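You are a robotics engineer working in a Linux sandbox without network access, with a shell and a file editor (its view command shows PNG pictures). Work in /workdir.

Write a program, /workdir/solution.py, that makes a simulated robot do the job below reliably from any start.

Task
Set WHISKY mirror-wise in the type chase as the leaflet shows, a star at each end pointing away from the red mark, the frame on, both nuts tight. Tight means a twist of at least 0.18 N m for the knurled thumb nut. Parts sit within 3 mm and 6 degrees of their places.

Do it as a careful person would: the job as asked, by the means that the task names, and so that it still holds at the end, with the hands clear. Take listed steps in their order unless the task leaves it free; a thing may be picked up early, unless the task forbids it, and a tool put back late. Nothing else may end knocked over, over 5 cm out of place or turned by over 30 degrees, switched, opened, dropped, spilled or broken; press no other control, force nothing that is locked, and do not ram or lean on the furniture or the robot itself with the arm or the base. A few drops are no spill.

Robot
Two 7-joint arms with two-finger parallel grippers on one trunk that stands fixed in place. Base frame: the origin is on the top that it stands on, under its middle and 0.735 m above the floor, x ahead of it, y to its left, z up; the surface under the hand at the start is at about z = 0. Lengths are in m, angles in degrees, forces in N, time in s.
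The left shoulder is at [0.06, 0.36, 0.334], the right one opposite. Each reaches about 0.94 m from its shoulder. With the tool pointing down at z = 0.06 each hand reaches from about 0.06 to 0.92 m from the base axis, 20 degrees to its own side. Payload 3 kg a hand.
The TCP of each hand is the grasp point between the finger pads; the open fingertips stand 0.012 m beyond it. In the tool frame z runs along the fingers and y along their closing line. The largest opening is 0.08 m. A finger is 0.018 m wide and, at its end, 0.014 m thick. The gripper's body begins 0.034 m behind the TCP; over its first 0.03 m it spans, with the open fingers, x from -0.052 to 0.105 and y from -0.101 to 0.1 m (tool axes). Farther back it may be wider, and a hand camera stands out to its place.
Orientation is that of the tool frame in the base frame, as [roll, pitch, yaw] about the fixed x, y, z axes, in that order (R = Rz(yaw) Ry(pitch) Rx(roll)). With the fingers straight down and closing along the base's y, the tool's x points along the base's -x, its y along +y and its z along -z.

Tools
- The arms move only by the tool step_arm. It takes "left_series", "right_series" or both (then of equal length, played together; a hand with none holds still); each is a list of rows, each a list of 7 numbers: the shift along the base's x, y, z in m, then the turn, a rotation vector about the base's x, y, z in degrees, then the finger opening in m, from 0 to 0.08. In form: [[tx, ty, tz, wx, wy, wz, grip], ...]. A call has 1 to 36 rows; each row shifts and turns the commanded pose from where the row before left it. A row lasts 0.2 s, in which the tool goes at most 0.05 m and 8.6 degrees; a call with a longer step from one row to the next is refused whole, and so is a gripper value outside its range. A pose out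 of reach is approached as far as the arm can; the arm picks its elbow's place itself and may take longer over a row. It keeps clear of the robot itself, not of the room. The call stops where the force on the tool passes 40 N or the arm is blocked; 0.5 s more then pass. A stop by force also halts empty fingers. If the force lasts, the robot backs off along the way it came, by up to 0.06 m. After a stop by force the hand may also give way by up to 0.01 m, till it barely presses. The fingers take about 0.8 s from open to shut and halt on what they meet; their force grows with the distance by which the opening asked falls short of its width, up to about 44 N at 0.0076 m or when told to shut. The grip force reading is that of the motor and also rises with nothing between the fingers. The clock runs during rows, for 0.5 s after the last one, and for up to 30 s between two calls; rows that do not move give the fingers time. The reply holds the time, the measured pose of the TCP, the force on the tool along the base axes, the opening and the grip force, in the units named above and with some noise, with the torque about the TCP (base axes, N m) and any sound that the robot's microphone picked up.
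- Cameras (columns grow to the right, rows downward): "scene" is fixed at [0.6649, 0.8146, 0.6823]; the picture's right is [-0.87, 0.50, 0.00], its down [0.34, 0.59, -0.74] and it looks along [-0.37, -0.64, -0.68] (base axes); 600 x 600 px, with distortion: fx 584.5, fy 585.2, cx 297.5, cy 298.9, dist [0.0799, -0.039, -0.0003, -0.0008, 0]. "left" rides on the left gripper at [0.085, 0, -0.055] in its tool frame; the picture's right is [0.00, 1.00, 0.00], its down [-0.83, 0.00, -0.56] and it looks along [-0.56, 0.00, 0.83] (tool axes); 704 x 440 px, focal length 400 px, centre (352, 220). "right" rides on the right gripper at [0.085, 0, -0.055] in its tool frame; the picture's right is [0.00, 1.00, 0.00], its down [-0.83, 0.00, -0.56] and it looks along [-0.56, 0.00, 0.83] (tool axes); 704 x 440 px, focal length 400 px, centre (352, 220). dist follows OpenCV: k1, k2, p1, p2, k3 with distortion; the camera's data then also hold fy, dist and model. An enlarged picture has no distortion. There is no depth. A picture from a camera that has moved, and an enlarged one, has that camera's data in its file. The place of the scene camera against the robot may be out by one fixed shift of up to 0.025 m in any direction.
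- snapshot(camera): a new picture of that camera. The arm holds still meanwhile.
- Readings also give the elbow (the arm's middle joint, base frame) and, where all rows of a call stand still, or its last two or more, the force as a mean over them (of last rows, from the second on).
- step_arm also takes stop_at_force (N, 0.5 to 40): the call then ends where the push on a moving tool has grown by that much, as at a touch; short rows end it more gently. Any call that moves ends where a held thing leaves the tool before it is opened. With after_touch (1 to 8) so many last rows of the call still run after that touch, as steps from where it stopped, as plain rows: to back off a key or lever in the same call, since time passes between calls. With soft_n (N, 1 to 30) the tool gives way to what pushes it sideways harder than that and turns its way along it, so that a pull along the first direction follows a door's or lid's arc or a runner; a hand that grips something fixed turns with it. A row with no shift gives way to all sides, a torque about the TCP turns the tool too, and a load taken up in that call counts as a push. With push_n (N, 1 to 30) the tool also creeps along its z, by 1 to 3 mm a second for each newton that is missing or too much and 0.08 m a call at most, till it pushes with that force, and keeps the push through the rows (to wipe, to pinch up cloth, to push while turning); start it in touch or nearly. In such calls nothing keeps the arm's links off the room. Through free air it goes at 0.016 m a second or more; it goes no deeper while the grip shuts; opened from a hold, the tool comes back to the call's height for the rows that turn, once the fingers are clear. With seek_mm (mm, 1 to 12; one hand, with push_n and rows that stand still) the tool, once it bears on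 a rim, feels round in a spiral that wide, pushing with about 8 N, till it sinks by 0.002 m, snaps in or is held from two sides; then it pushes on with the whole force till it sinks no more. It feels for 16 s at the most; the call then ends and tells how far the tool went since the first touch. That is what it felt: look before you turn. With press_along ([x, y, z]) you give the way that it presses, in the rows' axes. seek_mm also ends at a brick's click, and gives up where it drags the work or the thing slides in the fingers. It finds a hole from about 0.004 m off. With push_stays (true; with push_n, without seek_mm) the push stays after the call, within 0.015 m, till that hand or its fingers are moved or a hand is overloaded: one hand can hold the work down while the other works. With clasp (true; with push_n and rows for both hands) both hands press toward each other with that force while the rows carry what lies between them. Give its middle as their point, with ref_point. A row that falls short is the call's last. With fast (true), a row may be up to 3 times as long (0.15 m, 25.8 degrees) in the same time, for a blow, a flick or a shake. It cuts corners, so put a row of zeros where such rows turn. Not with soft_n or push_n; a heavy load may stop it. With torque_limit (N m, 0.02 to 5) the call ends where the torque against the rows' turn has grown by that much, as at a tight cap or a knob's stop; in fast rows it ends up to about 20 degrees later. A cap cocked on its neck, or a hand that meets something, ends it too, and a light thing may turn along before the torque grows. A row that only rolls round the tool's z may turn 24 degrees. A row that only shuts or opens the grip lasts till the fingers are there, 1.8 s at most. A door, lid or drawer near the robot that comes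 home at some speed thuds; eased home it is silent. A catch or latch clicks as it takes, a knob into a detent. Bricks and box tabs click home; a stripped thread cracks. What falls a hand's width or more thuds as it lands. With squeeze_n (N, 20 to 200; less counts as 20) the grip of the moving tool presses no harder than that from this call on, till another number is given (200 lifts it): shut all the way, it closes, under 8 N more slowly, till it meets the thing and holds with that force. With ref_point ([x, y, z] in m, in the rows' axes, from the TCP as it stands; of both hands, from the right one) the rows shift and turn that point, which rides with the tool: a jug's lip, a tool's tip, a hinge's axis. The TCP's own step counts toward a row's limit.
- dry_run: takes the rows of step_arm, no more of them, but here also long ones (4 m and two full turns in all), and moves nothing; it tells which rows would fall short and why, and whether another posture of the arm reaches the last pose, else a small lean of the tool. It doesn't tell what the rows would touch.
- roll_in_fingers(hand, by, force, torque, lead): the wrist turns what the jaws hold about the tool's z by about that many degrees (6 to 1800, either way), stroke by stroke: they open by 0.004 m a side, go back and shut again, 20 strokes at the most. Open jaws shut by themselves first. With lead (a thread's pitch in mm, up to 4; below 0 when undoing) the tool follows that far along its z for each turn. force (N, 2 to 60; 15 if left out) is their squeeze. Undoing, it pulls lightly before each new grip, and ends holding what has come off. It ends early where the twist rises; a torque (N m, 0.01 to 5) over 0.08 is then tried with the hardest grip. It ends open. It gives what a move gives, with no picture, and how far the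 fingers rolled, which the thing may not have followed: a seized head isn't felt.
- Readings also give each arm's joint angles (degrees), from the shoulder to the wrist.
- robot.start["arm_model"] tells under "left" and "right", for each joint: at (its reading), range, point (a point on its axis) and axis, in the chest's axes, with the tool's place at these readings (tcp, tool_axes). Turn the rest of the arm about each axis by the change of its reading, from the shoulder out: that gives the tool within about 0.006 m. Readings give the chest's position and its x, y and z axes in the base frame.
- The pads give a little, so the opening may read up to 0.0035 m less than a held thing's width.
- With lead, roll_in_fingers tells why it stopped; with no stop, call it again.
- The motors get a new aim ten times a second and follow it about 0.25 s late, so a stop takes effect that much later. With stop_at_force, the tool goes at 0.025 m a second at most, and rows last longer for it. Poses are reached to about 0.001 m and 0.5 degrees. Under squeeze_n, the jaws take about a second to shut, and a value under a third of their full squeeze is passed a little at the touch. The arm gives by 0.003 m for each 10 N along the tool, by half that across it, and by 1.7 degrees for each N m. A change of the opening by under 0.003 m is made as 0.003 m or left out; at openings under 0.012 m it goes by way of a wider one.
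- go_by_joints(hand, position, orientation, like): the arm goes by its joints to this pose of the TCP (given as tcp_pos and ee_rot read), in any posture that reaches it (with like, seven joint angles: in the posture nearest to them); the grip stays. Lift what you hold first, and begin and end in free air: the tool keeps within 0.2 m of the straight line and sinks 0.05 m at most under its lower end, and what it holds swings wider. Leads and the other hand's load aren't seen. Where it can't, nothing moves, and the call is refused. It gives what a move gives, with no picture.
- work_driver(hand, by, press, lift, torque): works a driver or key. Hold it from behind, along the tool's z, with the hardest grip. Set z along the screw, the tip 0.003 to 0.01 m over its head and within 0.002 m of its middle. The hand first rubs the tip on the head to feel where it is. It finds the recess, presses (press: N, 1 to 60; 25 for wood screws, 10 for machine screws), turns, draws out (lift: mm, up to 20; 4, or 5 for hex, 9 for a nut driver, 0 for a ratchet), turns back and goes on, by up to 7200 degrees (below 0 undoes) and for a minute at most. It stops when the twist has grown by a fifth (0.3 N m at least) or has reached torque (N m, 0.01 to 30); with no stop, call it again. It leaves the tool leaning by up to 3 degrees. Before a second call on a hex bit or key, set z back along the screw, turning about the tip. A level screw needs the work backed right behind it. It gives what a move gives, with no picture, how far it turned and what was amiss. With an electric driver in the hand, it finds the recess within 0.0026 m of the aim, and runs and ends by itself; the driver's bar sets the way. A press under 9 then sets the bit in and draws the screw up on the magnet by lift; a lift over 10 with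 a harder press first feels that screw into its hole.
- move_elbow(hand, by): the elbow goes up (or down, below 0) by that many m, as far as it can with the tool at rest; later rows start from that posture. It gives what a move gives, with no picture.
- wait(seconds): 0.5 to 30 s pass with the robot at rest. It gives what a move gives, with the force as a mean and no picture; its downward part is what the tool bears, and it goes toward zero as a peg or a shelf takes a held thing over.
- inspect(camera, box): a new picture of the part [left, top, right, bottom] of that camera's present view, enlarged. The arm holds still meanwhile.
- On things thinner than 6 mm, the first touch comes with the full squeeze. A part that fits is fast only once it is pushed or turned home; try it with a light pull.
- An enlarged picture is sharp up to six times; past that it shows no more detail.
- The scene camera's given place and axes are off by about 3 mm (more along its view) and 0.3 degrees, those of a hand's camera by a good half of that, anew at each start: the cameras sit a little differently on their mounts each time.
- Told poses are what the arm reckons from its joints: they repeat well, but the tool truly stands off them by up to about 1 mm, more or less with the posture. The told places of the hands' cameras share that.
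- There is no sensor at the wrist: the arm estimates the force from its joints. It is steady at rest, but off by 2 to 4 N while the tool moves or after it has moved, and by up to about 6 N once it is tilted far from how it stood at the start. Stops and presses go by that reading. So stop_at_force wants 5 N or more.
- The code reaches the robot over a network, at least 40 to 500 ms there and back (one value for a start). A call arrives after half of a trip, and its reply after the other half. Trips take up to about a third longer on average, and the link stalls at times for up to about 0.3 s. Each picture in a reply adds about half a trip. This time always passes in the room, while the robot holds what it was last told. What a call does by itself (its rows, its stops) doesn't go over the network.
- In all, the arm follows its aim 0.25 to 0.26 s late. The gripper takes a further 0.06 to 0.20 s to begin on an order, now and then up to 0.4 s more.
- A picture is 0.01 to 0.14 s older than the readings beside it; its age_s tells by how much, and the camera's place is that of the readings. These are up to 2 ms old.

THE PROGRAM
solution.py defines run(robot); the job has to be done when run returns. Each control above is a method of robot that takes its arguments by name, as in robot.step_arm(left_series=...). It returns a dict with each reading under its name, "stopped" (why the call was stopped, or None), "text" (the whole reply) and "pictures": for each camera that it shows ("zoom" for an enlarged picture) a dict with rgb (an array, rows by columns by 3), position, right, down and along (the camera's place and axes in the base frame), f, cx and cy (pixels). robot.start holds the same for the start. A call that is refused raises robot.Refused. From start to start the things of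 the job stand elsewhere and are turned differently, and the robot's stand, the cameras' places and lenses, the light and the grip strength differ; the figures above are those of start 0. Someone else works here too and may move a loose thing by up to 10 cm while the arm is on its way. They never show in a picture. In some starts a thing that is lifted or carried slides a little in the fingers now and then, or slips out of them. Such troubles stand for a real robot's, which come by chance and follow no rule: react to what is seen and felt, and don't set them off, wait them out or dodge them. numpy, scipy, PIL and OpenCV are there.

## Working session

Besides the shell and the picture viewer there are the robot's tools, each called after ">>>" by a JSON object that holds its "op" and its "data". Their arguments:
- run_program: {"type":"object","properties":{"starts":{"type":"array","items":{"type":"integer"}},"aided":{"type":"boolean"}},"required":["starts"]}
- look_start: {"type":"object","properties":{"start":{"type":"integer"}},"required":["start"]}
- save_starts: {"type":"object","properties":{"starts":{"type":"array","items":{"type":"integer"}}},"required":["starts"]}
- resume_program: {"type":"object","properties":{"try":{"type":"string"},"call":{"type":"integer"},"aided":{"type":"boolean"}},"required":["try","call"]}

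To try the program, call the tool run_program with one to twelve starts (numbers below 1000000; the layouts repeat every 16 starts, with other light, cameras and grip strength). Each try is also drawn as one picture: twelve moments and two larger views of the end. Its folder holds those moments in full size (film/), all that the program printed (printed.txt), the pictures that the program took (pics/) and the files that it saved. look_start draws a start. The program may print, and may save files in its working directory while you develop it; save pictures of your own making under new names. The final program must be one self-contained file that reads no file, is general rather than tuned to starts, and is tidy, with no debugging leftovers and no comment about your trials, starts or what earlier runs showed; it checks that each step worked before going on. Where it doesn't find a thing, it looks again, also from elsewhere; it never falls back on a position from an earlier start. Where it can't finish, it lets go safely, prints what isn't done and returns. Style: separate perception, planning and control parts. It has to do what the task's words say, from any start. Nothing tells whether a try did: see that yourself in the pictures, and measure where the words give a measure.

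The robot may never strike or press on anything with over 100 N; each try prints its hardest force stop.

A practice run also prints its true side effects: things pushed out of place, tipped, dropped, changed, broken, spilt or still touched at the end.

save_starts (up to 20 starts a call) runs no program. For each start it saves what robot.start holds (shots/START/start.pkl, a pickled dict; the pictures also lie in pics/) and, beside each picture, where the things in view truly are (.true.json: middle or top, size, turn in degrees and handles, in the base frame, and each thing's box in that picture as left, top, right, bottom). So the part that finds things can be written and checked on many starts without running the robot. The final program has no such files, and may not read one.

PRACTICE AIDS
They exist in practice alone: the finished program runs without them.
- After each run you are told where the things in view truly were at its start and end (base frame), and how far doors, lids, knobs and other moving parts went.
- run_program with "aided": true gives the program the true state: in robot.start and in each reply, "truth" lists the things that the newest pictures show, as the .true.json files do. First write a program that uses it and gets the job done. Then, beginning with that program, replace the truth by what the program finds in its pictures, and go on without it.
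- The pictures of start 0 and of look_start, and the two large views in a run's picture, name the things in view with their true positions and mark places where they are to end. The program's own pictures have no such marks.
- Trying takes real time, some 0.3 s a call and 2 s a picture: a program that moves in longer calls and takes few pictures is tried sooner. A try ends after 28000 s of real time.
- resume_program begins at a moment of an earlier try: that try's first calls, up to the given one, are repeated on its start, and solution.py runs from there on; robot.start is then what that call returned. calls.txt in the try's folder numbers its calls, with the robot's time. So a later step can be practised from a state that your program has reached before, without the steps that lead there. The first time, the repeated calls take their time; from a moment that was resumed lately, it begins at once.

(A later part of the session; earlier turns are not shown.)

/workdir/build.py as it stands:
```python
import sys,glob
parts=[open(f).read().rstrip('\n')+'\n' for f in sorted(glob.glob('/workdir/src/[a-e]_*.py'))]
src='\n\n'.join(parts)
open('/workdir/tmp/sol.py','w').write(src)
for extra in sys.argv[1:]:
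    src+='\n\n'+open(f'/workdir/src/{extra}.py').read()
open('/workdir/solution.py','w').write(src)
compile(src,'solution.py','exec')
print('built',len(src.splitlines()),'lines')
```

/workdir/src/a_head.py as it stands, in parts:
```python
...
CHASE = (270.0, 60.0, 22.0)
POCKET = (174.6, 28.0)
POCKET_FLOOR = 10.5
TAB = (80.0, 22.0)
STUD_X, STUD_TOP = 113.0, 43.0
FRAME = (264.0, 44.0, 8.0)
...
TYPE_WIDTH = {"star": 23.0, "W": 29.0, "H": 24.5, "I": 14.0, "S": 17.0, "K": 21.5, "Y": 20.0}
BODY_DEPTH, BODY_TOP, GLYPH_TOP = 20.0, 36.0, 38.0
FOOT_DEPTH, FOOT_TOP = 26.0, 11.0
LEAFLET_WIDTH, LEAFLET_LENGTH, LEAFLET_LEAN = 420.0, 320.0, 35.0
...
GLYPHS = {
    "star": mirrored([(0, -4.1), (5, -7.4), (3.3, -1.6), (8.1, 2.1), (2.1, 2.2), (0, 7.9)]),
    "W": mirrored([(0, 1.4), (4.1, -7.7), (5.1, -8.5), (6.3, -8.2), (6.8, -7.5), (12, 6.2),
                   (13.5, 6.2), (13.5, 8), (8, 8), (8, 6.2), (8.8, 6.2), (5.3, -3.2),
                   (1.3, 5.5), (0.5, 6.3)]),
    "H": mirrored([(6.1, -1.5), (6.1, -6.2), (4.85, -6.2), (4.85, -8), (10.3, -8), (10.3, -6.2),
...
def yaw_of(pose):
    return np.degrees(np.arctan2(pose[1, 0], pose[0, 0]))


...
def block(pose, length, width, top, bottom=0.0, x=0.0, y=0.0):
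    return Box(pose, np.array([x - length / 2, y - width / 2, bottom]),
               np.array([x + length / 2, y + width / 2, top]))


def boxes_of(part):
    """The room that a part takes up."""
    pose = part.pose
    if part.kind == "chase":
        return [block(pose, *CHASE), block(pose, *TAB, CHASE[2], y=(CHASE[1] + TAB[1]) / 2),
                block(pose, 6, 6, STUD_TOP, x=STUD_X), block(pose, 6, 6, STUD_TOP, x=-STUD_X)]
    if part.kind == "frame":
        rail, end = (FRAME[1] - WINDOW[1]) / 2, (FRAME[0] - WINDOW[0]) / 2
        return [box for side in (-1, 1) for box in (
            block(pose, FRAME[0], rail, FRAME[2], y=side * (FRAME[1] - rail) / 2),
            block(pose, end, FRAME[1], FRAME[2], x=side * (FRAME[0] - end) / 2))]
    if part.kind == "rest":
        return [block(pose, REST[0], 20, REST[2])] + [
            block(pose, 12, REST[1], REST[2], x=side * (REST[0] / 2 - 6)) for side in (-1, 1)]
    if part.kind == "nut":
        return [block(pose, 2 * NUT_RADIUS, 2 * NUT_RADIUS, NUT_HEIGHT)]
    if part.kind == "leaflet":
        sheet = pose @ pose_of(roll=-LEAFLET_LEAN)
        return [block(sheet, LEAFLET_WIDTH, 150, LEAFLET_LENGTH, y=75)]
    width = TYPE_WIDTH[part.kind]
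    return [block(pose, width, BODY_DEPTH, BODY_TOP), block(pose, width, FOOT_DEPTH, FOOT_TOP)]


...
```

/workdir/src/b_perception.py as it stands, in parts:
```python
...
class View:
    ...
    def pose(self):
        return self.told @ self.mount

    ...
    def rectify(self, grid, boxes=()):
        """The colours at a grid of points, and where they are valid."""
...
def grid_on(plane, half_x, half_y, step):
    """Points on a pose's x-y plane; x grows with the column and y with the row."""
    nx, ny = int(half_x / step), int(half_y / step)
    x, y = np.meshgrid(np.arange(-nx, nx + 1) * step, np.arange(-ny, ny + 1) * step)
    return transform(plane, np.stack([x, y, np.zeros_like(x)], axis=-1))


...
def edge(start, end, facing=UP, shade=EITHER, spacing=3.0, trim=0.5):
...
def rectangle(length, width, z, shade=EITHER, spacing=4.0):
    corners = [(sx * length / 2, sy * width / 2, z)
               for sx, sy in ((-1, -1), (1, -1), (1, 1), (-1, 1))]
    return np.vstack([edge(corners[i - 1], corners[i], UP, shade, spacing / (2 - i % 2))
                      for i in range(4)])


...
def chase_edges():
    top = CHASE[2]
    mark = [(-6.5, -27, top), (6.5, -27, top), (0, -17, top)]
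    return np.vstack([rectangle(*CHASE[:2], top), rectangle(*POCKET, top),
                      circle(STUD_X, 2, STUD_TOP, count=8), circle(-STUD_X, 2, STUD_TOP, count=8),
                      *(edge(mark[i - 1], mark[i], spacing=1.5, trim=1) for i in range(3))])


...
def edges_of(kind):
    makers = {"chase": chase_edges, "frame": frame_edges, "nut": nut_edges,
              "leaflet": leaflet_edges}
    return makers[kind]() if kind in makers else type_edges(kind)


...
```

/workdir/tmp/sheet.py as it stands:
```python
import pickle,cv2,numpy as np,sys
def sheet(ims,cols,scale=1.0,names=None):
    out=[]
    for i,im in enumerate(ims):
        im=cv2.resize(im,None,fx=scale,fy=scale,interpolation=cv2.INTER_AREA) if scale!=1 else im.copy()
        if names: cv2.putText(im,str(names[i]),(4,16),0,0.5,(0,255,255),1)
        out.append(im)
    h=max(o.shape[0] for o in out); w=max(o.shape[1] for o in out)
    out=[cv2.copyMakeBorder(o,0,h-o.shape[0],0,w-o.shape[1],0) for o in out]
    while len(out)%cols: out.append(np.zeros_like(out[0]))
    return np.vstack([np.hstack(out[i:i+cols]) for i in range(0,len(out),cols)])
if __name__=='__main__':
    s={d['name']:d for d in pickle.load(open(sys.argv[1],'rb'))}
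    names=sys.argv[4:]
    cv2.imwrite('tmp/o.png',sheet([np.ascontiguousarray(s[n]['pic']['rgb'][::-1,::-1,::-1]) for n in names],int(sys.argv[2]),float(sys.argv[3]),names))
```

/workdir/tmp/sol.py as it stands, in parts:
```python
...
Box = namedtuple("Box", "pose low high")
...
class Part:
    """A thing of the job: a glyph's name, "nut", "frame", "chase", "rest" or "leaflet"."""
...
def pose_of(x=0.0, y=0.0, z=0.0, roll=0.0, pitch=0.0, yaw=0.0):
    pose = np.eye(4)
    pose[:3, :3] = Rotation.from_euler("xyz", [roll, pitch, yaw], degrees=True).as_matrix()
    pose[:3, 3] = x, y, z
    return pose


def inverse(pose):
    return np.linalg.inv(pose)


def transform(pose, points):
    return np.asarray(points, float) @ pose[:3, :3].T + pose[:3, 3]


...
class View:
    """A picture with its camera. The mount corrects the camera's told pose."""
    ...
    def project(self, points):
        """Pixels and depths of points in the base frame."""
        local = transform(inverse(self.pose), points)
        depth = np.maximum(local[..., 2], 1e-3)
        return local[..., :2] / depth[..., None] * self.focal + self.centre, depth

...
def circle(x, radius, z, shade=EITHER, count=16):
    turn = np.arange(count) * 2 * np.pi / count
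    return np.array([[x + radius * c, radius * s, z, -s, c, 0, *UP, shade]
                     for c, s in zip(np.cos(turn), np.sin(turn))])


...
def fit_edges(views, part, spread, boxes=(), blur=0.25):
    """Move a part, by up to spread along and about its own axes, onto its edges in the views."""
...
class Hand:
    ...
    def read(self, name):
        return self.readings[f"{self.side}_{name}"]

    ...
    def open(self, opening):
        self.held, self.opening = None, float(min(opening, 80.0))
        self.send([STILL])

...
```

```bash
cd /workdir && cat > tmp/p.sh <<'E'
#!/bin/bash
# compact view of a run's log
sed -e 's/<do<run//; s/<set_type<do//; s/ q\[[^]]*\]//; s/; the commanded pose now.*//; s/  */ /g' "$1/printed.txt" | grep -v ' view [0-9]' | cut -c1-${2:-200}
E
chmod +x tmp/p.sh; tmp/p.sh runs/014_start0 | sed -n '24,135p'
```

```text
 seen nut 0.43 [197.53 279.21 -0. 0. 0. -0. ] truth 114.4 31.8 -0.0 yaw -80.0 tilt 0
 seen frame 0.64 [492.64 205.37 14. -0. 0. 45.58] truth -0.0 -0.5 0.0 yaw 0.6 tilt 0
#16 29s l follow<travel<calibrate n13 [391.7 243.1 99.6] h-115.3 p-0.1 F[-0.3, -0.2, 0.9] Tz0.03 w80.1 
 fit0 chase calibrate<take<fetch move [-1.64 0.25 -0.21 -0.01 -0.38 -0.13] support [0.72 0.78 0.81 0.74 0.89 0.79] truth -1.1 -0.1 -0.2 yaw -0.2 tilt 0
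#19 32s l follow<travel<calibrate n13 [392. 244.1 100.2] h-45.0 p0.2 F[-0.3, 0.0, 1.7] Tz-0.01 w80.1 
 fit1 chase calibrate<take<fetch move [-1.45 -1.07 0.04 -0.58 -0.19 -0.04] support [0.67 0.63 0.66 0.65 0.78 0.71] truth -0.9 -1.4 0.0 yaw -0.1 tilt 0
#22 36s l follow<travel<calibrate n13 [391.6 244.1 100.1] h24.6 p-0.0 F[-0.8, -0.3, -1.5] Tz0.0 w80.1 
 fit2 chase calibrate<take<fetch move [-0.21 -1.18 -0.39 0.13 0.08 -0.1 ] support [0.7 0.76 0.76 0.74 0.87 0.81] truth 0.3 -1.5 -0.4 yaw -0.2 tilt 0
 mount [-1.23 0.63 0.16 0.05 0.14 0.12] scatter 0.159
#25 38s l follow<travel<take n8 [423.2 413. 100.3] h30.3 p-0.2 F[0.1, -1.1, 0.2] Tz0.12 w37.8 
 fit3 star take<fetch<set_type move [ 0.09 0.49 -0. -0. 0. 0.63] support [0.81 0.86 0.8 0.88 0.78 0.49] truth 0.1 -0.0 -0.0 yaw -0.4 tilt 0
#27 40s l follow<take<fetch n4 [422.5 411.5 69.5] h30.8 p0.4 F[-0.4, -1.4, 1.0] Tz-0.04 w37.8 
#28 43s l feel_to<take<fetch n10 [422.7 412.1 32.4] h30.8 p-0.1 F[0.4, -1.2, 1.7] Tz0.02 w37.8 
#29 44s l shut<take<fetch n2 [422.7 412.1 32.4] h30.3 p-0.1 F[-0.1, 0.0, 1.2] Tz0.03 w19.8 
 fit4 star measure_load<take<fetch move [ 0.05 -0.11 0.78 0. 0.26 0.44] support [0.8 0.79 0.81 0.78 0.75 0.45] truth 0.1 -0.5 0.8 yaw 0.7 tilt 0
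#31 47s l lift<take<fetch n7 [422.5 412.2 99.8] h30.3 p-0.0 F[1.0, -0.7, -1.5] Tz-0.02 w19.8 load@chase [-140.34 -97.45 67.4 -0.1 0. -14.55] 
#33 49s l follow<travel<set_type n10 [340.4 193.5 100.2] h44.8 p-0.1 F[0.2, 0.0, -0.9] Tz-0.02 w19.8 load@chase [72.06 -0.21 67.8 0.1 0.1 -0.05] 
 fit5 chase measure_chase move [-0.44 0.41 -0.45 -0. 0. -0.06] support [0.82 0.78 0.61 0.71 0.75 0.82] truth -0.4 -0.2 -0.4 yaw -0.2 tilt 0
 fit6 star measure_load move [ 0.04 -0. 0.46 0. 0.39 0.33] support [0.84 0.8 0.84 0.77 0.76 0.47] truth -0.7 -0.0 1.3 yaw 0.1 tilt 0
#36 53s l feel_to n11 [340.3 191.8 56.8] h44.8 p-0.1 F[0.0, 0.0, -0.1] Tz0.0 w19.8 load@chase [73.77 0.6 24.4 0.1 0.1 0.01] 
#37 54s l settle n5 [340.3 191.8 56.8] h44.8 p-0.1 F[0.1, 0.0, -0.1] Tz0.0 w19.8 load@chase [73.77 0.6 24.4 0.1 0.1 0.01] 
#38 56s l settle n5 [339.5 192.3 56.3] h44.8 p-0.0 F[0.6, -1.5, -1.4] Tz0.03 w19.8 load@chase [74.04 -0.61 23.9 -0.4 -0. 0.01] 
#39 57s l settle n5 [340.4 191.8 57. ] h44.8 p-0.1 F[0.3, -0.1, -0.9] Tz0.04 w19.8 load@chase [73.7 0.67 24.6 0.1 0.1 0.01] 
#40 59s l settle n5 [338.9 191.4 56.6] h44.8 p-0.1 F[-0.4, -0.3, -1.1] Tz0.02 w19.8 load@chase [75.05 -0.11 24.2 0.1 0.1 0.01] 
 fit7 chase measure_chase move [-0.35 0.11 -0.39 -0. 0. 0.03] support [0.91 0.83 0.76 0.6 0.92 0.89] truth -0.8 -0.1 -0.4 yaw -0.2 tilt 0
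 fit8 star measure_load move [-0.41 0.14 0.68 0. 0.31 0.36] support [0.83 0.77 0.83 0.75 0.76 0.45] truth -0.7 -0.2 0.9 yaw 0.2 tilt 0
#42 62s l feel_to n11 [339.9 191.4 44. ] h44.8 p-0.0 F[0.3, -0.2, -0.9] Tz0.02 w19.8 load@chase [74.74 0.16 11.6 -0.4 -0. -0.02] 
#43 64s l settle n5 [339. 191.1 43.1] h44.9 p0.3 F[-0.8, -0.3, -0.4] Tz0.02 w19.8 load@chase [75.76 0.08 10.7 0.2 -0.3 0.08] 
#44 65s l settle n5 [339. 191.1 43.1] h44.9 p0.3 F[-0.4, -0.6, -0.1] Tz0.01 w19.8 load@chase [75.76 0.08 10.7 0.2 -0.3 0.08] 
#45 67s l settle n5 [338.3 191. 42.8] h44.8 p-0.3 F[2.7, 1.7, 3.2] Tz-0.06 w19.8 load@chase [75.99 -0.4 10.4 0.1 0.3 -0.02] 
#46 68s l open n1 [338.4 191.1 42.7] h44.9 p-0.1 F[-0.7, 0.0, 0.6] Tz-0.01 w33.6 
#47 70s l lift n6 [337.5 190.9 98.7] h44.9 p-0.1 F[-0.9, 0.1, 0.6] Tz-0.07 w33.6 
 fit9 chase measure_chase move [ 0.29 -0.01 -0.09 -0. 0. -0.04] support [0.78 0.83 0.46 0.77 0.6 0.82] truth -0.5 -0.1 -0.1 yaw -0.2 tilt 0
 fit10 star set_type move [-0.55 -0.19 0. -0. 0. 0.08] support [0.38 0.59 0.49 0.59 0.4 0.31] truth -0.2 -0.3 -0.6 yaw -0.1 tilt 0
#50 75s l follow<travel<park n22 [329.8 682.4 449.9] h49.9 p0.2 F[0.1, -0.7, 0.9] Tz0.06 w33.6 
#52 80s r follow<travel<calibrate n21 [392.4 243.6 99.7] h64.7 p-0.1 F[0.2, 0.2, 0.5] Tz0.0 w80.1 
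 fit11 chase calibrate<take<fetch move [-1.62 -0.59 -1.85 -0.38 0.18 -0.52] support [0.72 0.63 0.76 0.58 0.83 0.71] truth -2.1 -0.7 -1.9 yaw -0.7 tilt 0
#55 84s r follow<travel<calibrate n13 [392.9 244.7 99.8] h134.9 p0.1 F[1.5, 0.8, 0.3] Tz-0.15 w80.1 
 fit12 chase calibrate<take<fetch move [-0.91 -0.77 -1.04 0.56 0.04 -0.52] support [0.77 0.66 0.69 0.65 0.78 0.7 ] truth -1.4 -0.9 -1.0 yaw -0.7 tilt 0
#58 87s r follow<travel<calibrate n13 [392.7 244.6 100.2] h-155.5 p-0.1 F[-0.8, -1.4, 0.9] Tz0.07 w80.1 
 fit13 chase calibrate<take<fetch move [ 0.52 -1.15 -1.58 -0.36 -0.11 -0.46] support [0.8 0.69 0.83 0.64 0.9 0.78] truth 0.0 -1.3 -1.6 yaw -0.7 tilt 0
 mount [ 0.25 0.08 -1.42 0. 0.03 0.01] scatter 0.142
#61 90s r follow<travel<take n6 [303.5 303.9 100.1] h-179.8 p0.2 F[1.7, -0.4, 0.8] Tz0.03 w38.4 
 fit14 W take<fetch<set_type move [ 0.1 -0.44 0. -0. -0. -0.29] support [0.66 0.82 0.7 0.83 0.68 0.53] truth 0.2 -1.2 0.0 yaw -0.3 tilt 0
#63 91s r follow<take<fetch n4 [305. 306. 69.6] h179.7 p-0.2 F[1.6, -0.5, 1.2] Tz-0.03 w38.4 
#64 94s r feel_to<take<fetch n10 [305.2 306.1 32.3] h179.7 p0.2 F[0.1, 1.3, -0.8] Tz0.18 w38.4 
#65 95s r settle<take<fetch n5 [305.1 306.1 32.4] h179.7 p0.2 F[0.2, 1.3, -0.8] Tz0.17 w38.4 
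#66 97s r shut<take<fetch n2 [305.2 306.2 32.4] h179.7 p0.2 F[0.3, 1.7, -0.7] Tz0.17 w19.8 
 fit15 W measure_load<take<fetch move [-0.39 -0.55 0.81 0. -0.97 -0.2 ] support [0.68 0.76 0.69 0.72 0.71 0.54] truth -0.2 -0.7 0.8 yaw -0.5 tilt 0
#68 99s r lift<take<fetch n7 [304.6 305.8 100.1] h179.7 p0.2 F[1.3, -0.1, -1.1] Tz0.03 w19.8 load@chase [ 20.7 -105.36 67.7 0.1 0.2 -44.59] 
#70 101s r follow<travel<set_type n9 [359.6 212.8 100.2] h-135.9 p-0.2 F[-1.2, 1.0, -0.4] Tz-0.07 w19.8 load@chase [46.58 -0.17 67.8 -0.1 -0.2 -0.19] 
 fit16 chase measure_chase move [-0.06 0.14 -0.12 -0. -0. -0.08] support [0.5 0.66 0.56 0.6 0.64 0.85] truth -1.0 -0.3 -0.1 yaw -0.8 tilt 0
 fit17 W measure_load move [-0.78 -0.32 1.06 0. -0.91 -0.01] support [0.72 0.76 0.7 0.71 0.69 0.54] truth -1.1 -0.5 0.9 yaw 0.1 tilt 1
#73 105s r feel_to n11 [358.9 211.6 57.6] h-135.9 p-0.2 F[1.3, 0.1, -0.6] Tz0.22 w19.8 load@chase [47.98 0.13 25.2 -0.1 -0.2 -0.1 ] 
#74 106s r settle n5 [358.9 211.6 57.1] h-135.4 p0.0 F[2.5, 0.2, -1.6] Tz0.14 w19.8 load@chase [47.86 0.42 24.7 0.4 -0. 0.4 ] 
#75 108s r settle n5 [358.5 211.9 57.1] h-135.9 p-0.2 F[2.1, -0.1, -0.8] Tz0.14 w19.8 load@chase [48.06 -0.36 24.7 -0.1 -0.2 -0.1 ] 
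#76 109s r settle n5 [358.6 211.7 57.6] h-135.9 p0.3 F[1.8, 0.0, -2.0] Tz0.06 w19.8 load@chase [47.84 -0.26 25.2 -0.3 0.3 -0.1 ] 
#77 111s r settle n5 [358.5 211.7 57.6] h-135.9 p0.3 F[1.8, 0.0, -2.0] Tz0.07 w19.8 load@chase [47.91 -0.27 25.2 -0.2 0.3 -0.1 ] 
 fit18 chase measure_chase move [ 0.18 -0.03 -0.47 -0. -0. 0.06] support [0.42 0.6 0.22 0.48 0.06 0.75] truth -0.8 -0.4 -0.5 yaw -0.7 tilt 0
 fit19 W measure_load move [-1.38 -0.56 1.19 0. -0.81 0.04] support [0.69 0.7 0.67 0.68 0.59 0.48] truth -1.1 -0.1 1.4 yaw 0.1 tilt 0
#79 114s r feel_to n11 [358.8 210.4 43.6] h-135.4 p-0.1 F[-0.1, 3.0, -2.4] Tz0.01 w19.8 load@chase [48.66 1.13 11.2 0.3 -0.1 0.34] 
#80 116s r settle n5 [357.7 209.8 43.2] h-135.9 p0.0 F[1.7, 0.7, -1.0] Tz0.11 w19.8 load@chase [49.81 0.79 10.8 0.3 0. -0.16] 
#81 117s r settle n5 [358.1 210.1 43.1] h-135.9 p-0.2 F[2.2, -2.1, 1.3] Tz0.17 w19.8 load@chase [49.42 0.63 10.7 -0.1 -0.2 -0.16] 
#82 119s r settle n5 [358.1 210.1 43.1] h-135.9 p-0.1 F[3.3, -1.1, 0.5] Tz0.16 w19.8 load@chase [49.37 0.63 10.7 -0.1 -0.1 -0.16] 
#83 120s r open n1 [357.3 210.8 43.1] h-135.9 p-0.1 F[1.7, -0.2, -0.6] Tz0.13 w33.6 
#84 122s r lift n6 [357.3 210.6 99.2] h-135.9 p-0.1 F[-1.0, -1.0, -1.3] Tz-0.14 w33.6 
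 fit20 chase measure_chase move [ 0.05 -0.07 -0.03 -0. -0. 0.06] support [0.61 0.65 0.71 0.62 0.79 0.84] truth -0.8 -0.4 -0.0 yaw -0.7 tilt 0
 fit21 W set_type move [-1.04 -0.08 0. -0. -0. 0.08] support [0.41 0.6 0.37 0.58 0.4 0.42] truth -0.1 -0.8 -0.5 yaw -0.6 tilt 0
#87 124s r follow<travel<take n6 [255. 219.7 100. ] h-125.9 p0.2 F[0.7, -0.8, -0.1] Tz0.03 w42.6 
 fit22 H take<fetch<set_type move [ 0.09 0.5 0. 0. -0. -1.91] support [0.88 0.83 0.82 0.78 0.86 0.43] truth 0.6 -0.2 0.0 yaw 0.1 tilt 0
#89 126s r follow<take<fetch n4 [255.5 220.6 70.3] h-127.7 p-0.2 F[1.4, -0.8, -0.3] Tz-0.01 w42.6 
#90 128s r feel_to<take<fetch n10 [255.4 220.6 31.9] h-127.7 p-0.2 F[0.9, -0.8, 2.2] Tz0.16 w42.6 
#91 129s r shut<take<fetch n2 [255.3 220.7 31.8] h-128.2 p-0.2 F[1.5, -2.1, 1.2] Tz0.09 w24.3 
 fit23 H measure_load<take<fetch move [ 0.82 -0.38 0.96 -0. -0.43 0.06] support [0.71 0.65 0.68 0.62 0.69 0.31] truth 1.0 -1.2 1.0 yaw -0.1 tilt 0
#93 132s r lift<take<fetch n7 [255.5 220.4 99.7] h-128.2 p-0.2 F[0.0, -1.2, -1.7] Tz-0.05 w24.3 load@chase [114.86 -78.36 67.9 0.2 0. -82.52] 
#95 135s r follow<travel<set_down n13 [221.5 77.5 100.4] h160.1 p0.1 F[0.9, 0.5, -2.6] Tz0.06 w24.3 load@chase [ 239.09 0.38 68.6 -0.1 0.2 -154.22] 
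#96 137s r follow<set_down<fetch n5 [219.8 76.9 46.7] h159.6 p0.2 F[0.6, -0.3, -2.0] Tz0.07 w24.3 load@chase [ 240.5 -0.43 14.9 -0.2 -0.2 -154.72] 
#97 139s r feel_to<set_down<fetch n10 [220.1 76.9 32. ] h159.6 p0.1 F[1.3, -0.8, 0.8] Tz0.09 w24.3 load@chase [ 240.36 -0.24 0.2 -0.1 -0.1 -154.72] stopped in row 10 (right hand): the force on the too
#98 140s r open<set_down<fetch n1 [220. 76.9 31.9] h159.6 p0.1 F[1.3, -0.7, 0.7] Tz0.09 w40.2 
#99 142s r lift<set_down<fetch n7 [220.4 76.4 99.1] h159.6 p0.1 F[0.0, 0.4, -0.9] Tz-0.02 w40.2 
#101 147s r follow<travel<park n21 [ 358.1 -220.2 480.7] h24.9 p0.0 F[0.6, -0.5, -0.1] Tz0.07 w40.2 
#103 153s l follow<travel<take n26 [220.2 76.7 100.7] h-110.3 p0.1 F[-0.4, 1.0, -0.7] Tz0.02 w37.8 
 fit24 H take<fetch<set_type move [ 0.31 -0.07 0. -0. 0. -1.74] support [0.79 0.87 0.8 0.86 0.75 0.53] truth -0.0 0.5 0.0 yaw 0.3 tilt 0
#105 155s l follow<take<fetch n4 [219.4 76.4 69.7] h-109.7 p-0.2 F[-0.5, -0.3, 1.0] Tz0.03 w37.8 
#106 157s l feel_to<take<fetch n10 [219.8 76.4 32.8] h-109.7 p-0.2 F[1.2, -0.2, 0.8] Tz-0.05 w37.8 
#107 159s l shut<take<fetch n2 [219.7 76.5 32.8] h-109.8 p0.3 F[-0.2, 1.8, 0.6] Tz-0.04 w19.8 
 fit25 H measure_load<take<fetch move [ 0.6 0.64 1.33 0. 0.94 -0.07] support [0.7 0.8 0.64 0.81 0.72 0.48] truth 0.9 0.2 1.3 yaw 0.1 tilt 0
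#109 161s l lift<take<fetch n7 [218.9 76.6 99.2] h-109.8 p0.1 F[0.0, -0.2, -1.2] Tz-0.01 w19.8 load@chase [ 242.04 -0.81 66.4 -0. -0.1 -154.12] 
#111 164s l follow<travel<set_type n10 [379.2 230.9 100.3] h-135.4 p0.1 F[-1.1, -1.8, -2.1] Tz-0.04 w19.8 load@chase [ 19.6 0.51 67.5 0.1 -0.1 -179.72] 
 fit26 chase measure_chase move [ 0.66 -0.15 -0.17 0. -0. 0.51] support [0.43 0.75 0.57 0.69 0.54 0.79] truth -0.1 -0.6 -0.2 yaw -0.2 tilt 0
 fit27 H measure_load move [ 0.22 0.66 1.05 -0. 1.01 -0.19] support [0.73 0.81 0.68 0.8 0.71 0.5 ] truth 0.5 1.2 1.6 yaw 0.4 tilt 0
#114 167s l feel_to n11 [377.4 229.9 58. ] h-135.4 p-0.4 F[-1.0, -1.5, -1.1] Tz0.04 w19.8 load@chase [ 21.22 0.05 25.21 -0.1 0.4 179.77] 
#115 168s l settle n5 [376.7 229.1 57.4] h-135.4 p0.1 F[0.0, 0.7, -0.5] Tz0.05 w19.8 load@chase [ 21.99 0.01 24.6 0.1 -0.1 179.77] 
 fit28 chase measure_chase move [ 0.16 0.05 -0.59 0. -0. 0.11] support [0.64 0.65 0.64 0.56 0.55 0.71] truth 0.0 -0.5 -0.6 yaw -0.1 tilt 0
 fit29 H measure_load move [ 0.67 0.55 1.13 0. 1.04 -0.12] support [0.75 0.79 0.69 0.81 0.7 0.45] truth 0.0 0.9 0.7 yaw -0.5 tilt 0
#117 171s l feel_to n11 [376.6 228.9 44.3] h-135.4 p0.1 F[0.7, -0.3, 0.5] Tz-0.04 w19.8 load@chase [ 22.05 -0.02 11.5 0.1 -0.1 179.66] 
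#118 173s l settle n5 [376.6 229. 43.8] h-135.5 p-0.2 F[-0.2, -0.9, -1.4] Tz-0.06 w19.8 load@chase [ 22.15 0.25 11.01 -0.5 0.2 179.56] 
#119 175s l settle n5 [376.7 228.9 43.6] h-134.9 p-0.3 F[-0.9, 0.0, 0.2] Tz-0.05 w19.8 load@chase [ 22.21 0.11 10.81 -0. 0.3 -179.84] stopped in row 5 (left hand): the force on the tool changed by as 
#120 176s l open n1 [376.7 228.9 43.5] h-134.9 p-0.3 F[-1.1, 0.2, 0.9] Tz-0.06 w33.6 
#121 178s l lift n6 [376.9 229.3 100. ] h-134.9 p-0.3 F[-0.1, -0.9, 1.3] Tz-0.09 w33.6 
 fit30 chase measure_chase move [ 0.09 -0.05 0.03 0. -0. -0.13] support [0.68 0.76 0.81 0.73 0.9 0.87] truth 0.1 -0.6 0.0 yaw -0.2 tilt 0
 fit31 H set_type move [0.89 0.3 0. 0. 0. 0.16] support [0.42 0.64 0.39 0.64 0.38 0.36] truth -0.4 -0.0 -0.5 yaw -0.0 tilt 0
#124 181s l follow<travel<take n12 [387.4 353.2 99.7] h-65.9 p0.0 F[0.6, -0.4, 0.4] Tz0.01 w37.8 
 fit32 I take<fetch<set_type move [ 0.05 0.62 -0. -0. 0. 2.05] support [0.82 0.82 0.82 0.81 0.79 0.34] truth -0.2 0.2 -0.0 yaw 0.0 tilt 0
#126 183s l follow<take<fetch n4 [388.3 353.7 70.3] h-64.2 p0.0 F[-0.7, 1.1, 0.3] Tz0.01 w37.8 
#127 185s l feel_to<take<fetch n10 [388.1 352.3 32. ] h-63.7 p-0.0 F[0.7, 1.1, 1.0] Tz-0.09 w37.8 
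#128 187s l settle<take<fetch n5 [388.1 352.4 32. ] h-63.7 p-0.0 F[0.7, 1.0, 1.0] Tz-0.08 w37.8 
#129 188s l settle<take<fetch n5 [388.5 352.9 32. ] h-64.2 p0.0 F[0.6, -0.7, -0.1] Tz-0.11 w37.8 
#130 190s l shut<take<fetch n2 [388.4 352.9 31.9] h-64.2 p0.0 F[0.4, -0.7, -0.1] Tz-0.1 w19.5 
 fit33 I measure_load<take<fetch move [ 0.11 0.08 0.7 -0. 0.47 -0.78] support [0.74 0.66 0.72 0.64 0.69 0.23] truth -0.3 0.2 0.7 yaw 0.0 tilt 0
#132 192s l lift<take<fetch n7 [387.9 353.1 100. ] h-64.2 p0.0 F[-1.0, 0.4, 0.2] Tz-0.04 w19.5 load@chase [ -74.2 -80.42 68.1 0.1 -0. -109.01] 
#134 196s l follow<travel<set_type n13 [391.3 242.9 100. ] h-134.7 p-0.0 F[-1.0, 0.5, -0.6] Tz0.01 w19.5 load@chase [ 0.72 0.62 68.1 -0.1 -0. -179.51] 
```

```bash
cd /workdir && cat > tmp/lg.py <<'E'
import sys,pickle,glob; sys.path.insert(0,'/workdir/tmp')
import sol
from sol import *
from sheet import sheet
np.set_printoptions(precision=2,suppress=True,linewidth=200)
def load(run):
    f=glob.glob(f'/workdir/runs/{run}*/log.pkl')[0]; return pickle.load(open(f,'rb'))
def rgb(v): return cv2.imdecode(np.frombuffer(v['pic']['png'],np.uint8),1)
def view(L,i,mount=None):
    v=L['views'][i]; p=dict(v['pic'],rgb=rgb(v)); o=View(p,v['mount'] if mount is None else mount,[Box(*b) for b in v['hidden']]); o.rgb=p['rgb']; o.id=i; return o
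def six(d): return np.r_[d[:3,3],Rotation.from_matrix(d[:3,:3]).as_euler('xyz',degrees=True)]
def part_of(f,key='pose'):
    p=Part(f['kind'],f[key])
    if f.get('members'): p.members=[Part(*m) for m in f['members']]
    return p
def refit(L,k,**kw):
    f=L['fits'][k]; V=[view(L,i) for i in f['views']]
    return V,fit_edges(V,part_of(f),kw.pop('spread',f['spread']),[Box(*b) for b in f['boxes']],**{**f['kw'],**kw})
def overlay(v,fit,scale=1):
    im=cv2.resize(np.ascontiguousarray(v.rgb[...,::-1]),None,fx=scale,fy=scale,interpolation=cv2.INTER_CUBIC)
    for vv,local,t,n,w in fit.matches:
        if vv is not v: continue
        for u,ww in zip(v.project(transform(fit.pose,local))[0],w):
            cv2.circle(im,tuple(np.rint(((u+.5)*scale-.5)*16).astype(int)),20,(0,255,0) if ww>0.4 else (0,0,255),-1,cv2.LINE_AA,4)
    return np.ascontiguousarray(im[::-1,::-1])
def tname(t):
    n=t['name']
    if 'star' in n and 'type' in n: return 'star'
    if 'letter' in n: return n.split()[2].upper()
    for k in('rest','chase','frame','nut','leaflet'):
        if k in n: return k
def tpose(t):
    k=tname(t); p=pose_of(t['centre'][0]*1e3,t['centre'][1]*1e3,t['foot_top_z'][0]*1e3,yaw=t['yaw'])
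    return p@pose_of(y={'chase':-11,'leaflet':-96.5}.get(k,0))
if __name__=='__main__':
    L=load(sys.argv[1]); ims=[]; names=[]
    for a in sys.argv[4:]:
        if a[0]=='v': ims.append(np.ascontiguousarray(rgb(L['views'][int(a[1:])])[::-1,::-1,::-1]))
        else:
            V,f=refit(L,int(a)); ims.append(overlay(V[0],f)); print(a,six(inverse(L['fits'][int(a)]['pose'])@f.pose),f.support)
        names.append(a)
    cv2.imwrite('/workdir/tmp/o.png',sheet(ims,int(sys.argv[2]),float(sys.argv[3]),names))
E
python3 tmp/lg.py 014 2 1 3 4 17 27 26 31
```

```text
3 [ 0.09  0.49 -0.   -0.    0.    0.63] [0.81 0.86 0.8  0.88 0.78 0.49]
4 [ 0.05 -0.11  0.78  0.    0.26  0.44] [0.8  0.79 0.81 0.78 0.75 0.45]
17 [-0.78 -0.32  1.06  0.   -0.91 -0.01] [0.72 0.76 0.7  0.71 0.69 0.54]
27 [ 0.22  0.66  1.05 -0.    1.01 -0.19] [0.73 0.81 0.68 0.8  0.71 0.5 ]
26 [ 0.66 -0.15 -0.17  0.   -0.    0.51] [0.43 0.75 0.57 0.69 0.54 0.79]
31 [0.89 0.3  0.   0.   0.   0.16] [0.42 0.64 0.39 0.64 0.38 0.36]
```

View /workdir/tmp/o.png

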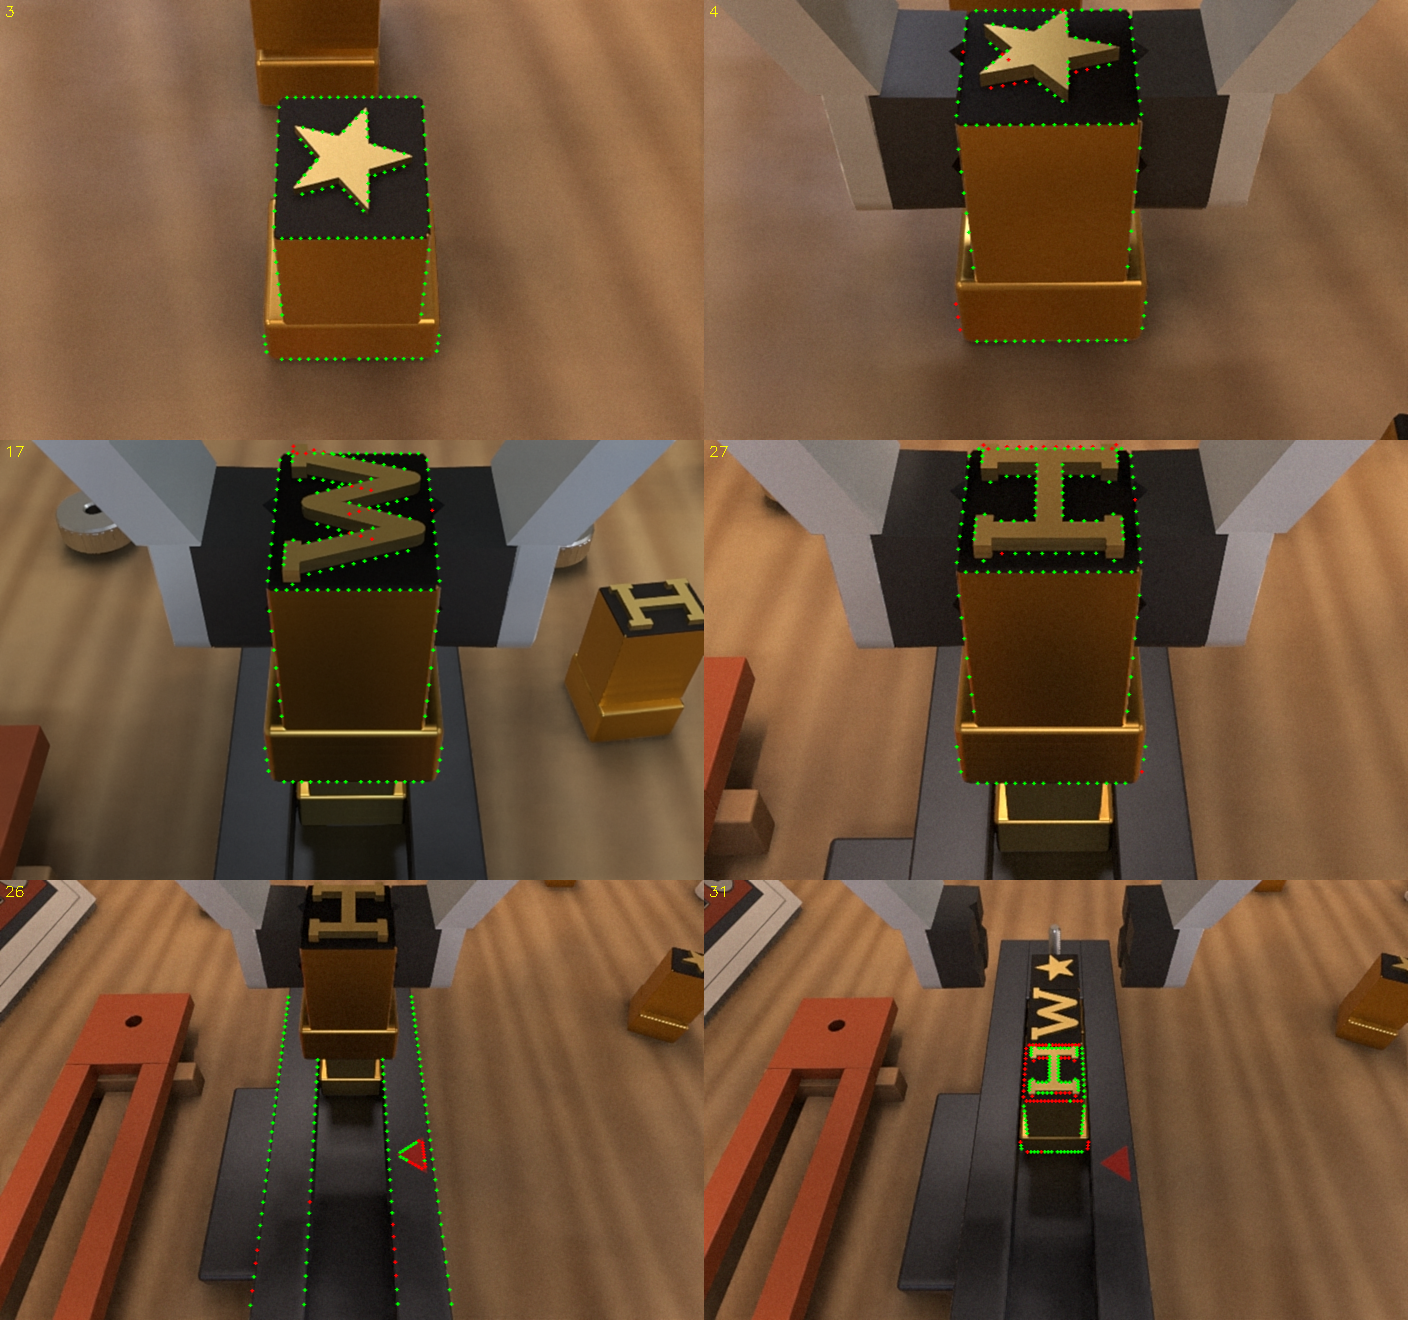

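```bash
cd /workdir && cat > tmp/t4.py <<'E'
from lg import *
L=load('014'); ims=[]
for k in (0,1,2):
    f=L['fits'][k]; v=view(L,f['views'][0])
    for z in (22,):
        g=grid_on(f['out']@pose_of(0,10,z),60,45,0.2); c,_=v.rectify(g); im=np.clip(c[::-1,:,::-1]*1.8,0,255).astype(np.uint8).copy()
        for x in range(-60,61,10): cv2.line(im,(300+x*5,0),(300+x*5,6),(0,255,0))
        for x,y in [(-40,52),(40,52),(-40,30),(40,30),(-7,-28),(7,-28),(0,-16)]: cv2.circle(im,(int(300+x*5),int(225-(y-10)*5)),2,(0,255,0),-1)
        ims.append(im)
cv2.imwrite('/workdir/tmp/o.png',sheet(ims,3,0.85))
E
cd tmp && python3 t4.py
```

```text
(no output)
```

View /workdir/tmp/o.png

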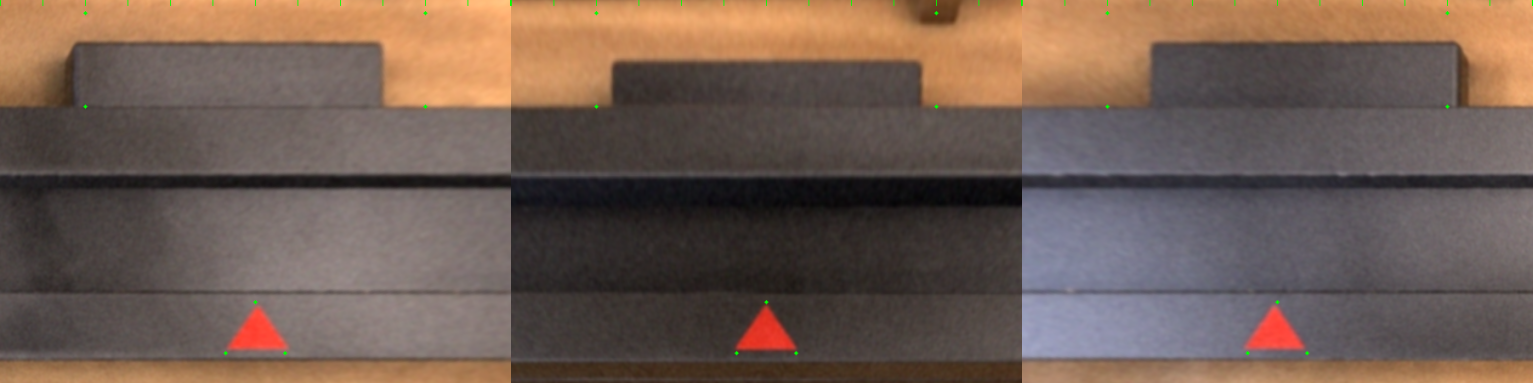

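```bash
cd /workdir && python3 - <<'E'
p='src/a_head.py'; s=open(p).read()
s=s.replace("TAB = (80.0, 22.0)","TAB = (80.0, 22.0, 8.0)\nMARK = (7.2, -27.3, -16.3)    # the red triangle: half its width, y of its base and of its tip")
s=s.replace("block(pose, *TAB, CHASE[2], y=","block(pose, *TAB, y=")
open(p,'w').write(s)
p='src/b_perception.py'; s=open(p).read()
s=s.replace('''    top = CHASE[2]
    mark = [(-6.5, -27, top), (6.5, -27, top), (0, -17, top)]
    return np.vstack([rectangle(*CHASE[:2], top), rectangle(*POCKET, top),
''','''    top, near, far = CHASE[2], CHASE[1] / 2, CHASE[1] / 2 + TAB[1]
    mark = [(-MARK[0], MARK[1], top), (MARK[0], MARK[1], top), (0, MARK[2], top)]
    tab = [(side * TAB[0] / 2, y, TAB[2]) for side, y in ((1, near), (1, far), (-1, far), (-1, near))]
    return np.vstack([rectangle(*CHASE[:2], top), rectangle(*POCKET, top),
                      *(edge(a, b, trim=1.5) for a, b in zip(tab, tab[1:])),
''')
open(p,'w').write(s)
E
python3 build.py dev && cat > tmp/geo.py <<'E'
from lg import *
from scipy.optimize import least_squares
def getp(n):
    a,*i=n.split('.'); v=getattr(sol,a)
    return v if not i else v[i[0]] if isinstance(v,dict) else v[int(i[0])]
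def setp(n,x):
    a,*i=n.split('.'); v=getattr(sol,a)
    if not i: setattr(sol,a,x)
    elif isinstance(v,dict): v[i[0]]=x
    else: v=list(v); v[int(i[0])]=x; setattr(sol,a,tuple(v))
    sol.edges_of.cache_clear()
def solve(items,names,prior,rounds=3,verbose=True):
    """items: (L, fit index, spread, group); prior: per-view sigma (6)"""
    for it in range(rounds):
        A=[];B=[];W=[]; n=len(names); nv=len(items); P=[]
        base={k:sol.edges_of(k).copy() for k in {L['fits'][k]['kind'] for L,k,*_ in items}}
        D={k:[] for k in base}
        for nm in names:
            x=getp(nm); setp(nm,x+1e-3)
            for k in base:
                e=sol.edges_of(k)
                if len(e)!=len(base[k]):
                    setp(nm,x-1e-3); e=2*base[k]-sol.edges_of(k); setp(nm,x+1e-3)
                D[k].append((e[:,:3]-base[k][:,:3])/1e-3)
            setp(nm,x)
        for j,(L,k,spread,z0) in enumerate(items):
            f=L['fits'][k]; v=view(L,f['views'][0],L.get('mounts',{}).get(L['views'][f['views'][0]]['side']))
            r=fit_edges([v],Part(f['kind'],f['out']),spread,[Box(*b) for b in f['boxes']],blur=0.3 if it==0 else 0.2)
            _,local,t,nrm,w=r.matches[0]; kind=f['kind']
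            idx=np.argmin(np.linalg.norm(local[:,None]-base[kind][None,:,:3],axis=2),1)
            res=lambda pose,loc: np.sum((v.project(transform(pose,loc))[0]-t)*nrm,1)
            r0=res(r.pose,local); J=np.zeros((len(r0),n+6*nv))
            for i in range(n): J[:,i]=(res(r.pose,local+0.01*D[kind][i][idx])-r0)/0.01
            for i in range(6): J[:,n+6*j+i]=(res(r.pose@pose_of(*0.01*np.eye(6)[i]),local)-r0)/0.01
            A.append(J*np.sqrt(w)[:,None]/0.4); B.append(-r0*np.sqrt(w)/0.4)
            now=six(inverse(pose_of(*r.pose[:2,3],z0 if z0 is not None else r.pose[2,3],yaw=yaw_of(r.pose)))@r.pose)
            Pj=np.zeros((6,n+6*nv)); sig=np.array(prior,float); 
            if z0 is None: sig[2]=5; sig[4]=1
            Pj[:,n+6*j:n+6*j+6]=np.diag(1/sig); A.append(Pj); B.append(-now/sig); P.append(now)
        A.append(np.eye(n,n+6*nv)/3); B.append(np.zeros(n))
        A=np.vstack(A);B=np.concatenate(B); x=np.linalg.lstsq(A,B,rcond=None)[0]
        sd=np.sqrt(np.diag(np.linalg.inv(A.T@A)))[:n]
        for nm,d in zip(names,x): setp(nm,getp(nm)+d)
        print({nm:f'{getp(nm):.2f}±{s:.2f}' for nm,s in zip(names,sd)},'rms',np.sqrt(np.mean((A@x-B)**2))*0.4)
    Z=np.array(P)+x[n:].reshape(-1,6); print('z resid',Z[:,2].round(2))
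if __name__=='__main__':
    L=load('014'); L['mounts']={v['side']:v['mount'] for v in L['views']}
    it=[(L,k,(2,2,1,.3,.3,.5),0) for k,f in enumerate(L['fits']) if f['kind']=='chase']
    solve(it,['MARK.0','MARK.1','MARK.2','TAB.0','TAB.1','TAB.2','POCKET.0','POCKET.1','CHASE.0','CHASE.1','STUD_X','STUD_TOP'],(9,9,.4,.15,.15,9))
    it=[(L,k,(1.5,1.5,1,.3,.5,1),0 if 'take' in f['who'] else None) for k,f in enumerate(L['fits']) if f['kind'] in GLYPHS and not f['who'].startswith('set_type')]
    solve(it,['BODY_TOP','GLYPH_TOP','BODY_DEPTH','FOOT_DEPTH','TYPE_WIDTH.star','TYPE_WIDTH.W','TYPE_WIDTH.H','TYPE_WIDTH.I'],(9,9,.3,.3,.3,9))
E
cd tmp && python3 geo.py
```

```text
built 1383 lines
{'MARK.0': '7.32±0.09', 'MARK.1': '-27.29±0.05', 'MARK.2': '-16.67±0.13', 'TAB.0': '79.75±0.14', 'TAB.1': '22.00±0.05', 'TAB.2': '8.34±0.12', 'POCKET.0': '174.58±0.20', 'POCKET.1': '27.81±0.04', 'CHASE.0': '270.10±0.27', 'CHASE.1': '59.84±0.05', 'STUD_X': '113.13±0.16', 'STUD_TOP': '43.06±0.10'} rms 0.1326217786675279
{'MARK.0': '7.34±0.09', 'MARK.1': '-27.29±0.05', 'MARK.2': '-16.72±0.12', 'TAB.0': '79.70±0.14', 'TAB.1': '21.95±0.05', 'TAB.2': '8.71±0.13', 'POCKET.0': '174.68±0.21', 'POCKET.1': '27.73±0.04', 'CHASE.0': '270.33±0.27', 'CHASE.1': '59.78±0.06', 'STUD_X': '113.29±0.17', 'STUD_TOP': '43.18±0.12'} rms 0.11484034471955401
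{'MARK.0': '7.36±0.09', 'MARK.1': '-27.31±0.05', 'MARK.2': '-16.76±0.12', 'TAB.0': '79.55±0.13', 'TAB.1': '21.84±0.06', 'TAB.2': '9.16±0.12', 'POCKET.0': '174.74±0.21', 'POCKET.1': '27.67±0.04', 'CHASE.0': '270.44±0.27', 'CHASE.1': '59.78±0.06', 'STUD_X': '113.39±0.16', 'STUD_TOP': '43.29±0.11'} rms 0.11339779427513225
z resid [ 0.22 -0.06  0.53  0.36 -0.08  0.25 -1.64 -0.03 -1.53  0.38  0.41  0.3   0.4  -0.33  0.37  0.57]
{'BODY_TOP': '36.12±0.09', 'GLYPH_TOP': '38.07±0.09', 'BODY_DEPTH': '20.02±0.05', 'FOOT_DEPTH': '25.80±0.11', 'TYPE_WIDTH.star': '23.12±0.15', 'TYPE_WIDTH.W': '29.29±0.14', 'TYPE_WIDTH.H': '24.70±0.10', 'TYPE_WIDTH.I': '14.16±0.14'} rms 0.10987908469789309
{'BODY_TOP': '36.10±0.09', 'GLYPH_TOP': '38.06±0.09', 'BODY_DEPTH': '20.03±0.05', 'FOOT_DEPTH': '25.75±0.10', 'TYPE_WIDTH.star': '23.14±0.15', 'TYPE_WIDTH.W': '29.34±0.15', 'TYPE_WIDTH.H': '24.73±0.10', 'TYPE_WIDTH.I': '14.16±0.14'} rms 0.09738042222420232
{'BODY_TOP': '36.09±0.09', 'GLYPH_TOP': '38.05±0.09', 'BODY_DEPTH': '20.03±0.05', 'FOOT_DEPTH': '25.74±0.10', 'TYPE_WIDTH.star': '23.14±0.15', 'TYPE_WIDTH.W': '29.36±0.15', 'TYPE_WIDTH.H': '24.73±0.10', 'TYPE_WIDTH.I': '14.16±0.14'} rms 0.09701295810460345
z resid [-0.21  0.37 -0.   -0.   -0.2   0.34 -0.    0.01  0.03  0.32 -0.05  0.68 -0.01 -0.07 -0.18  0.22 -0.04]
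```

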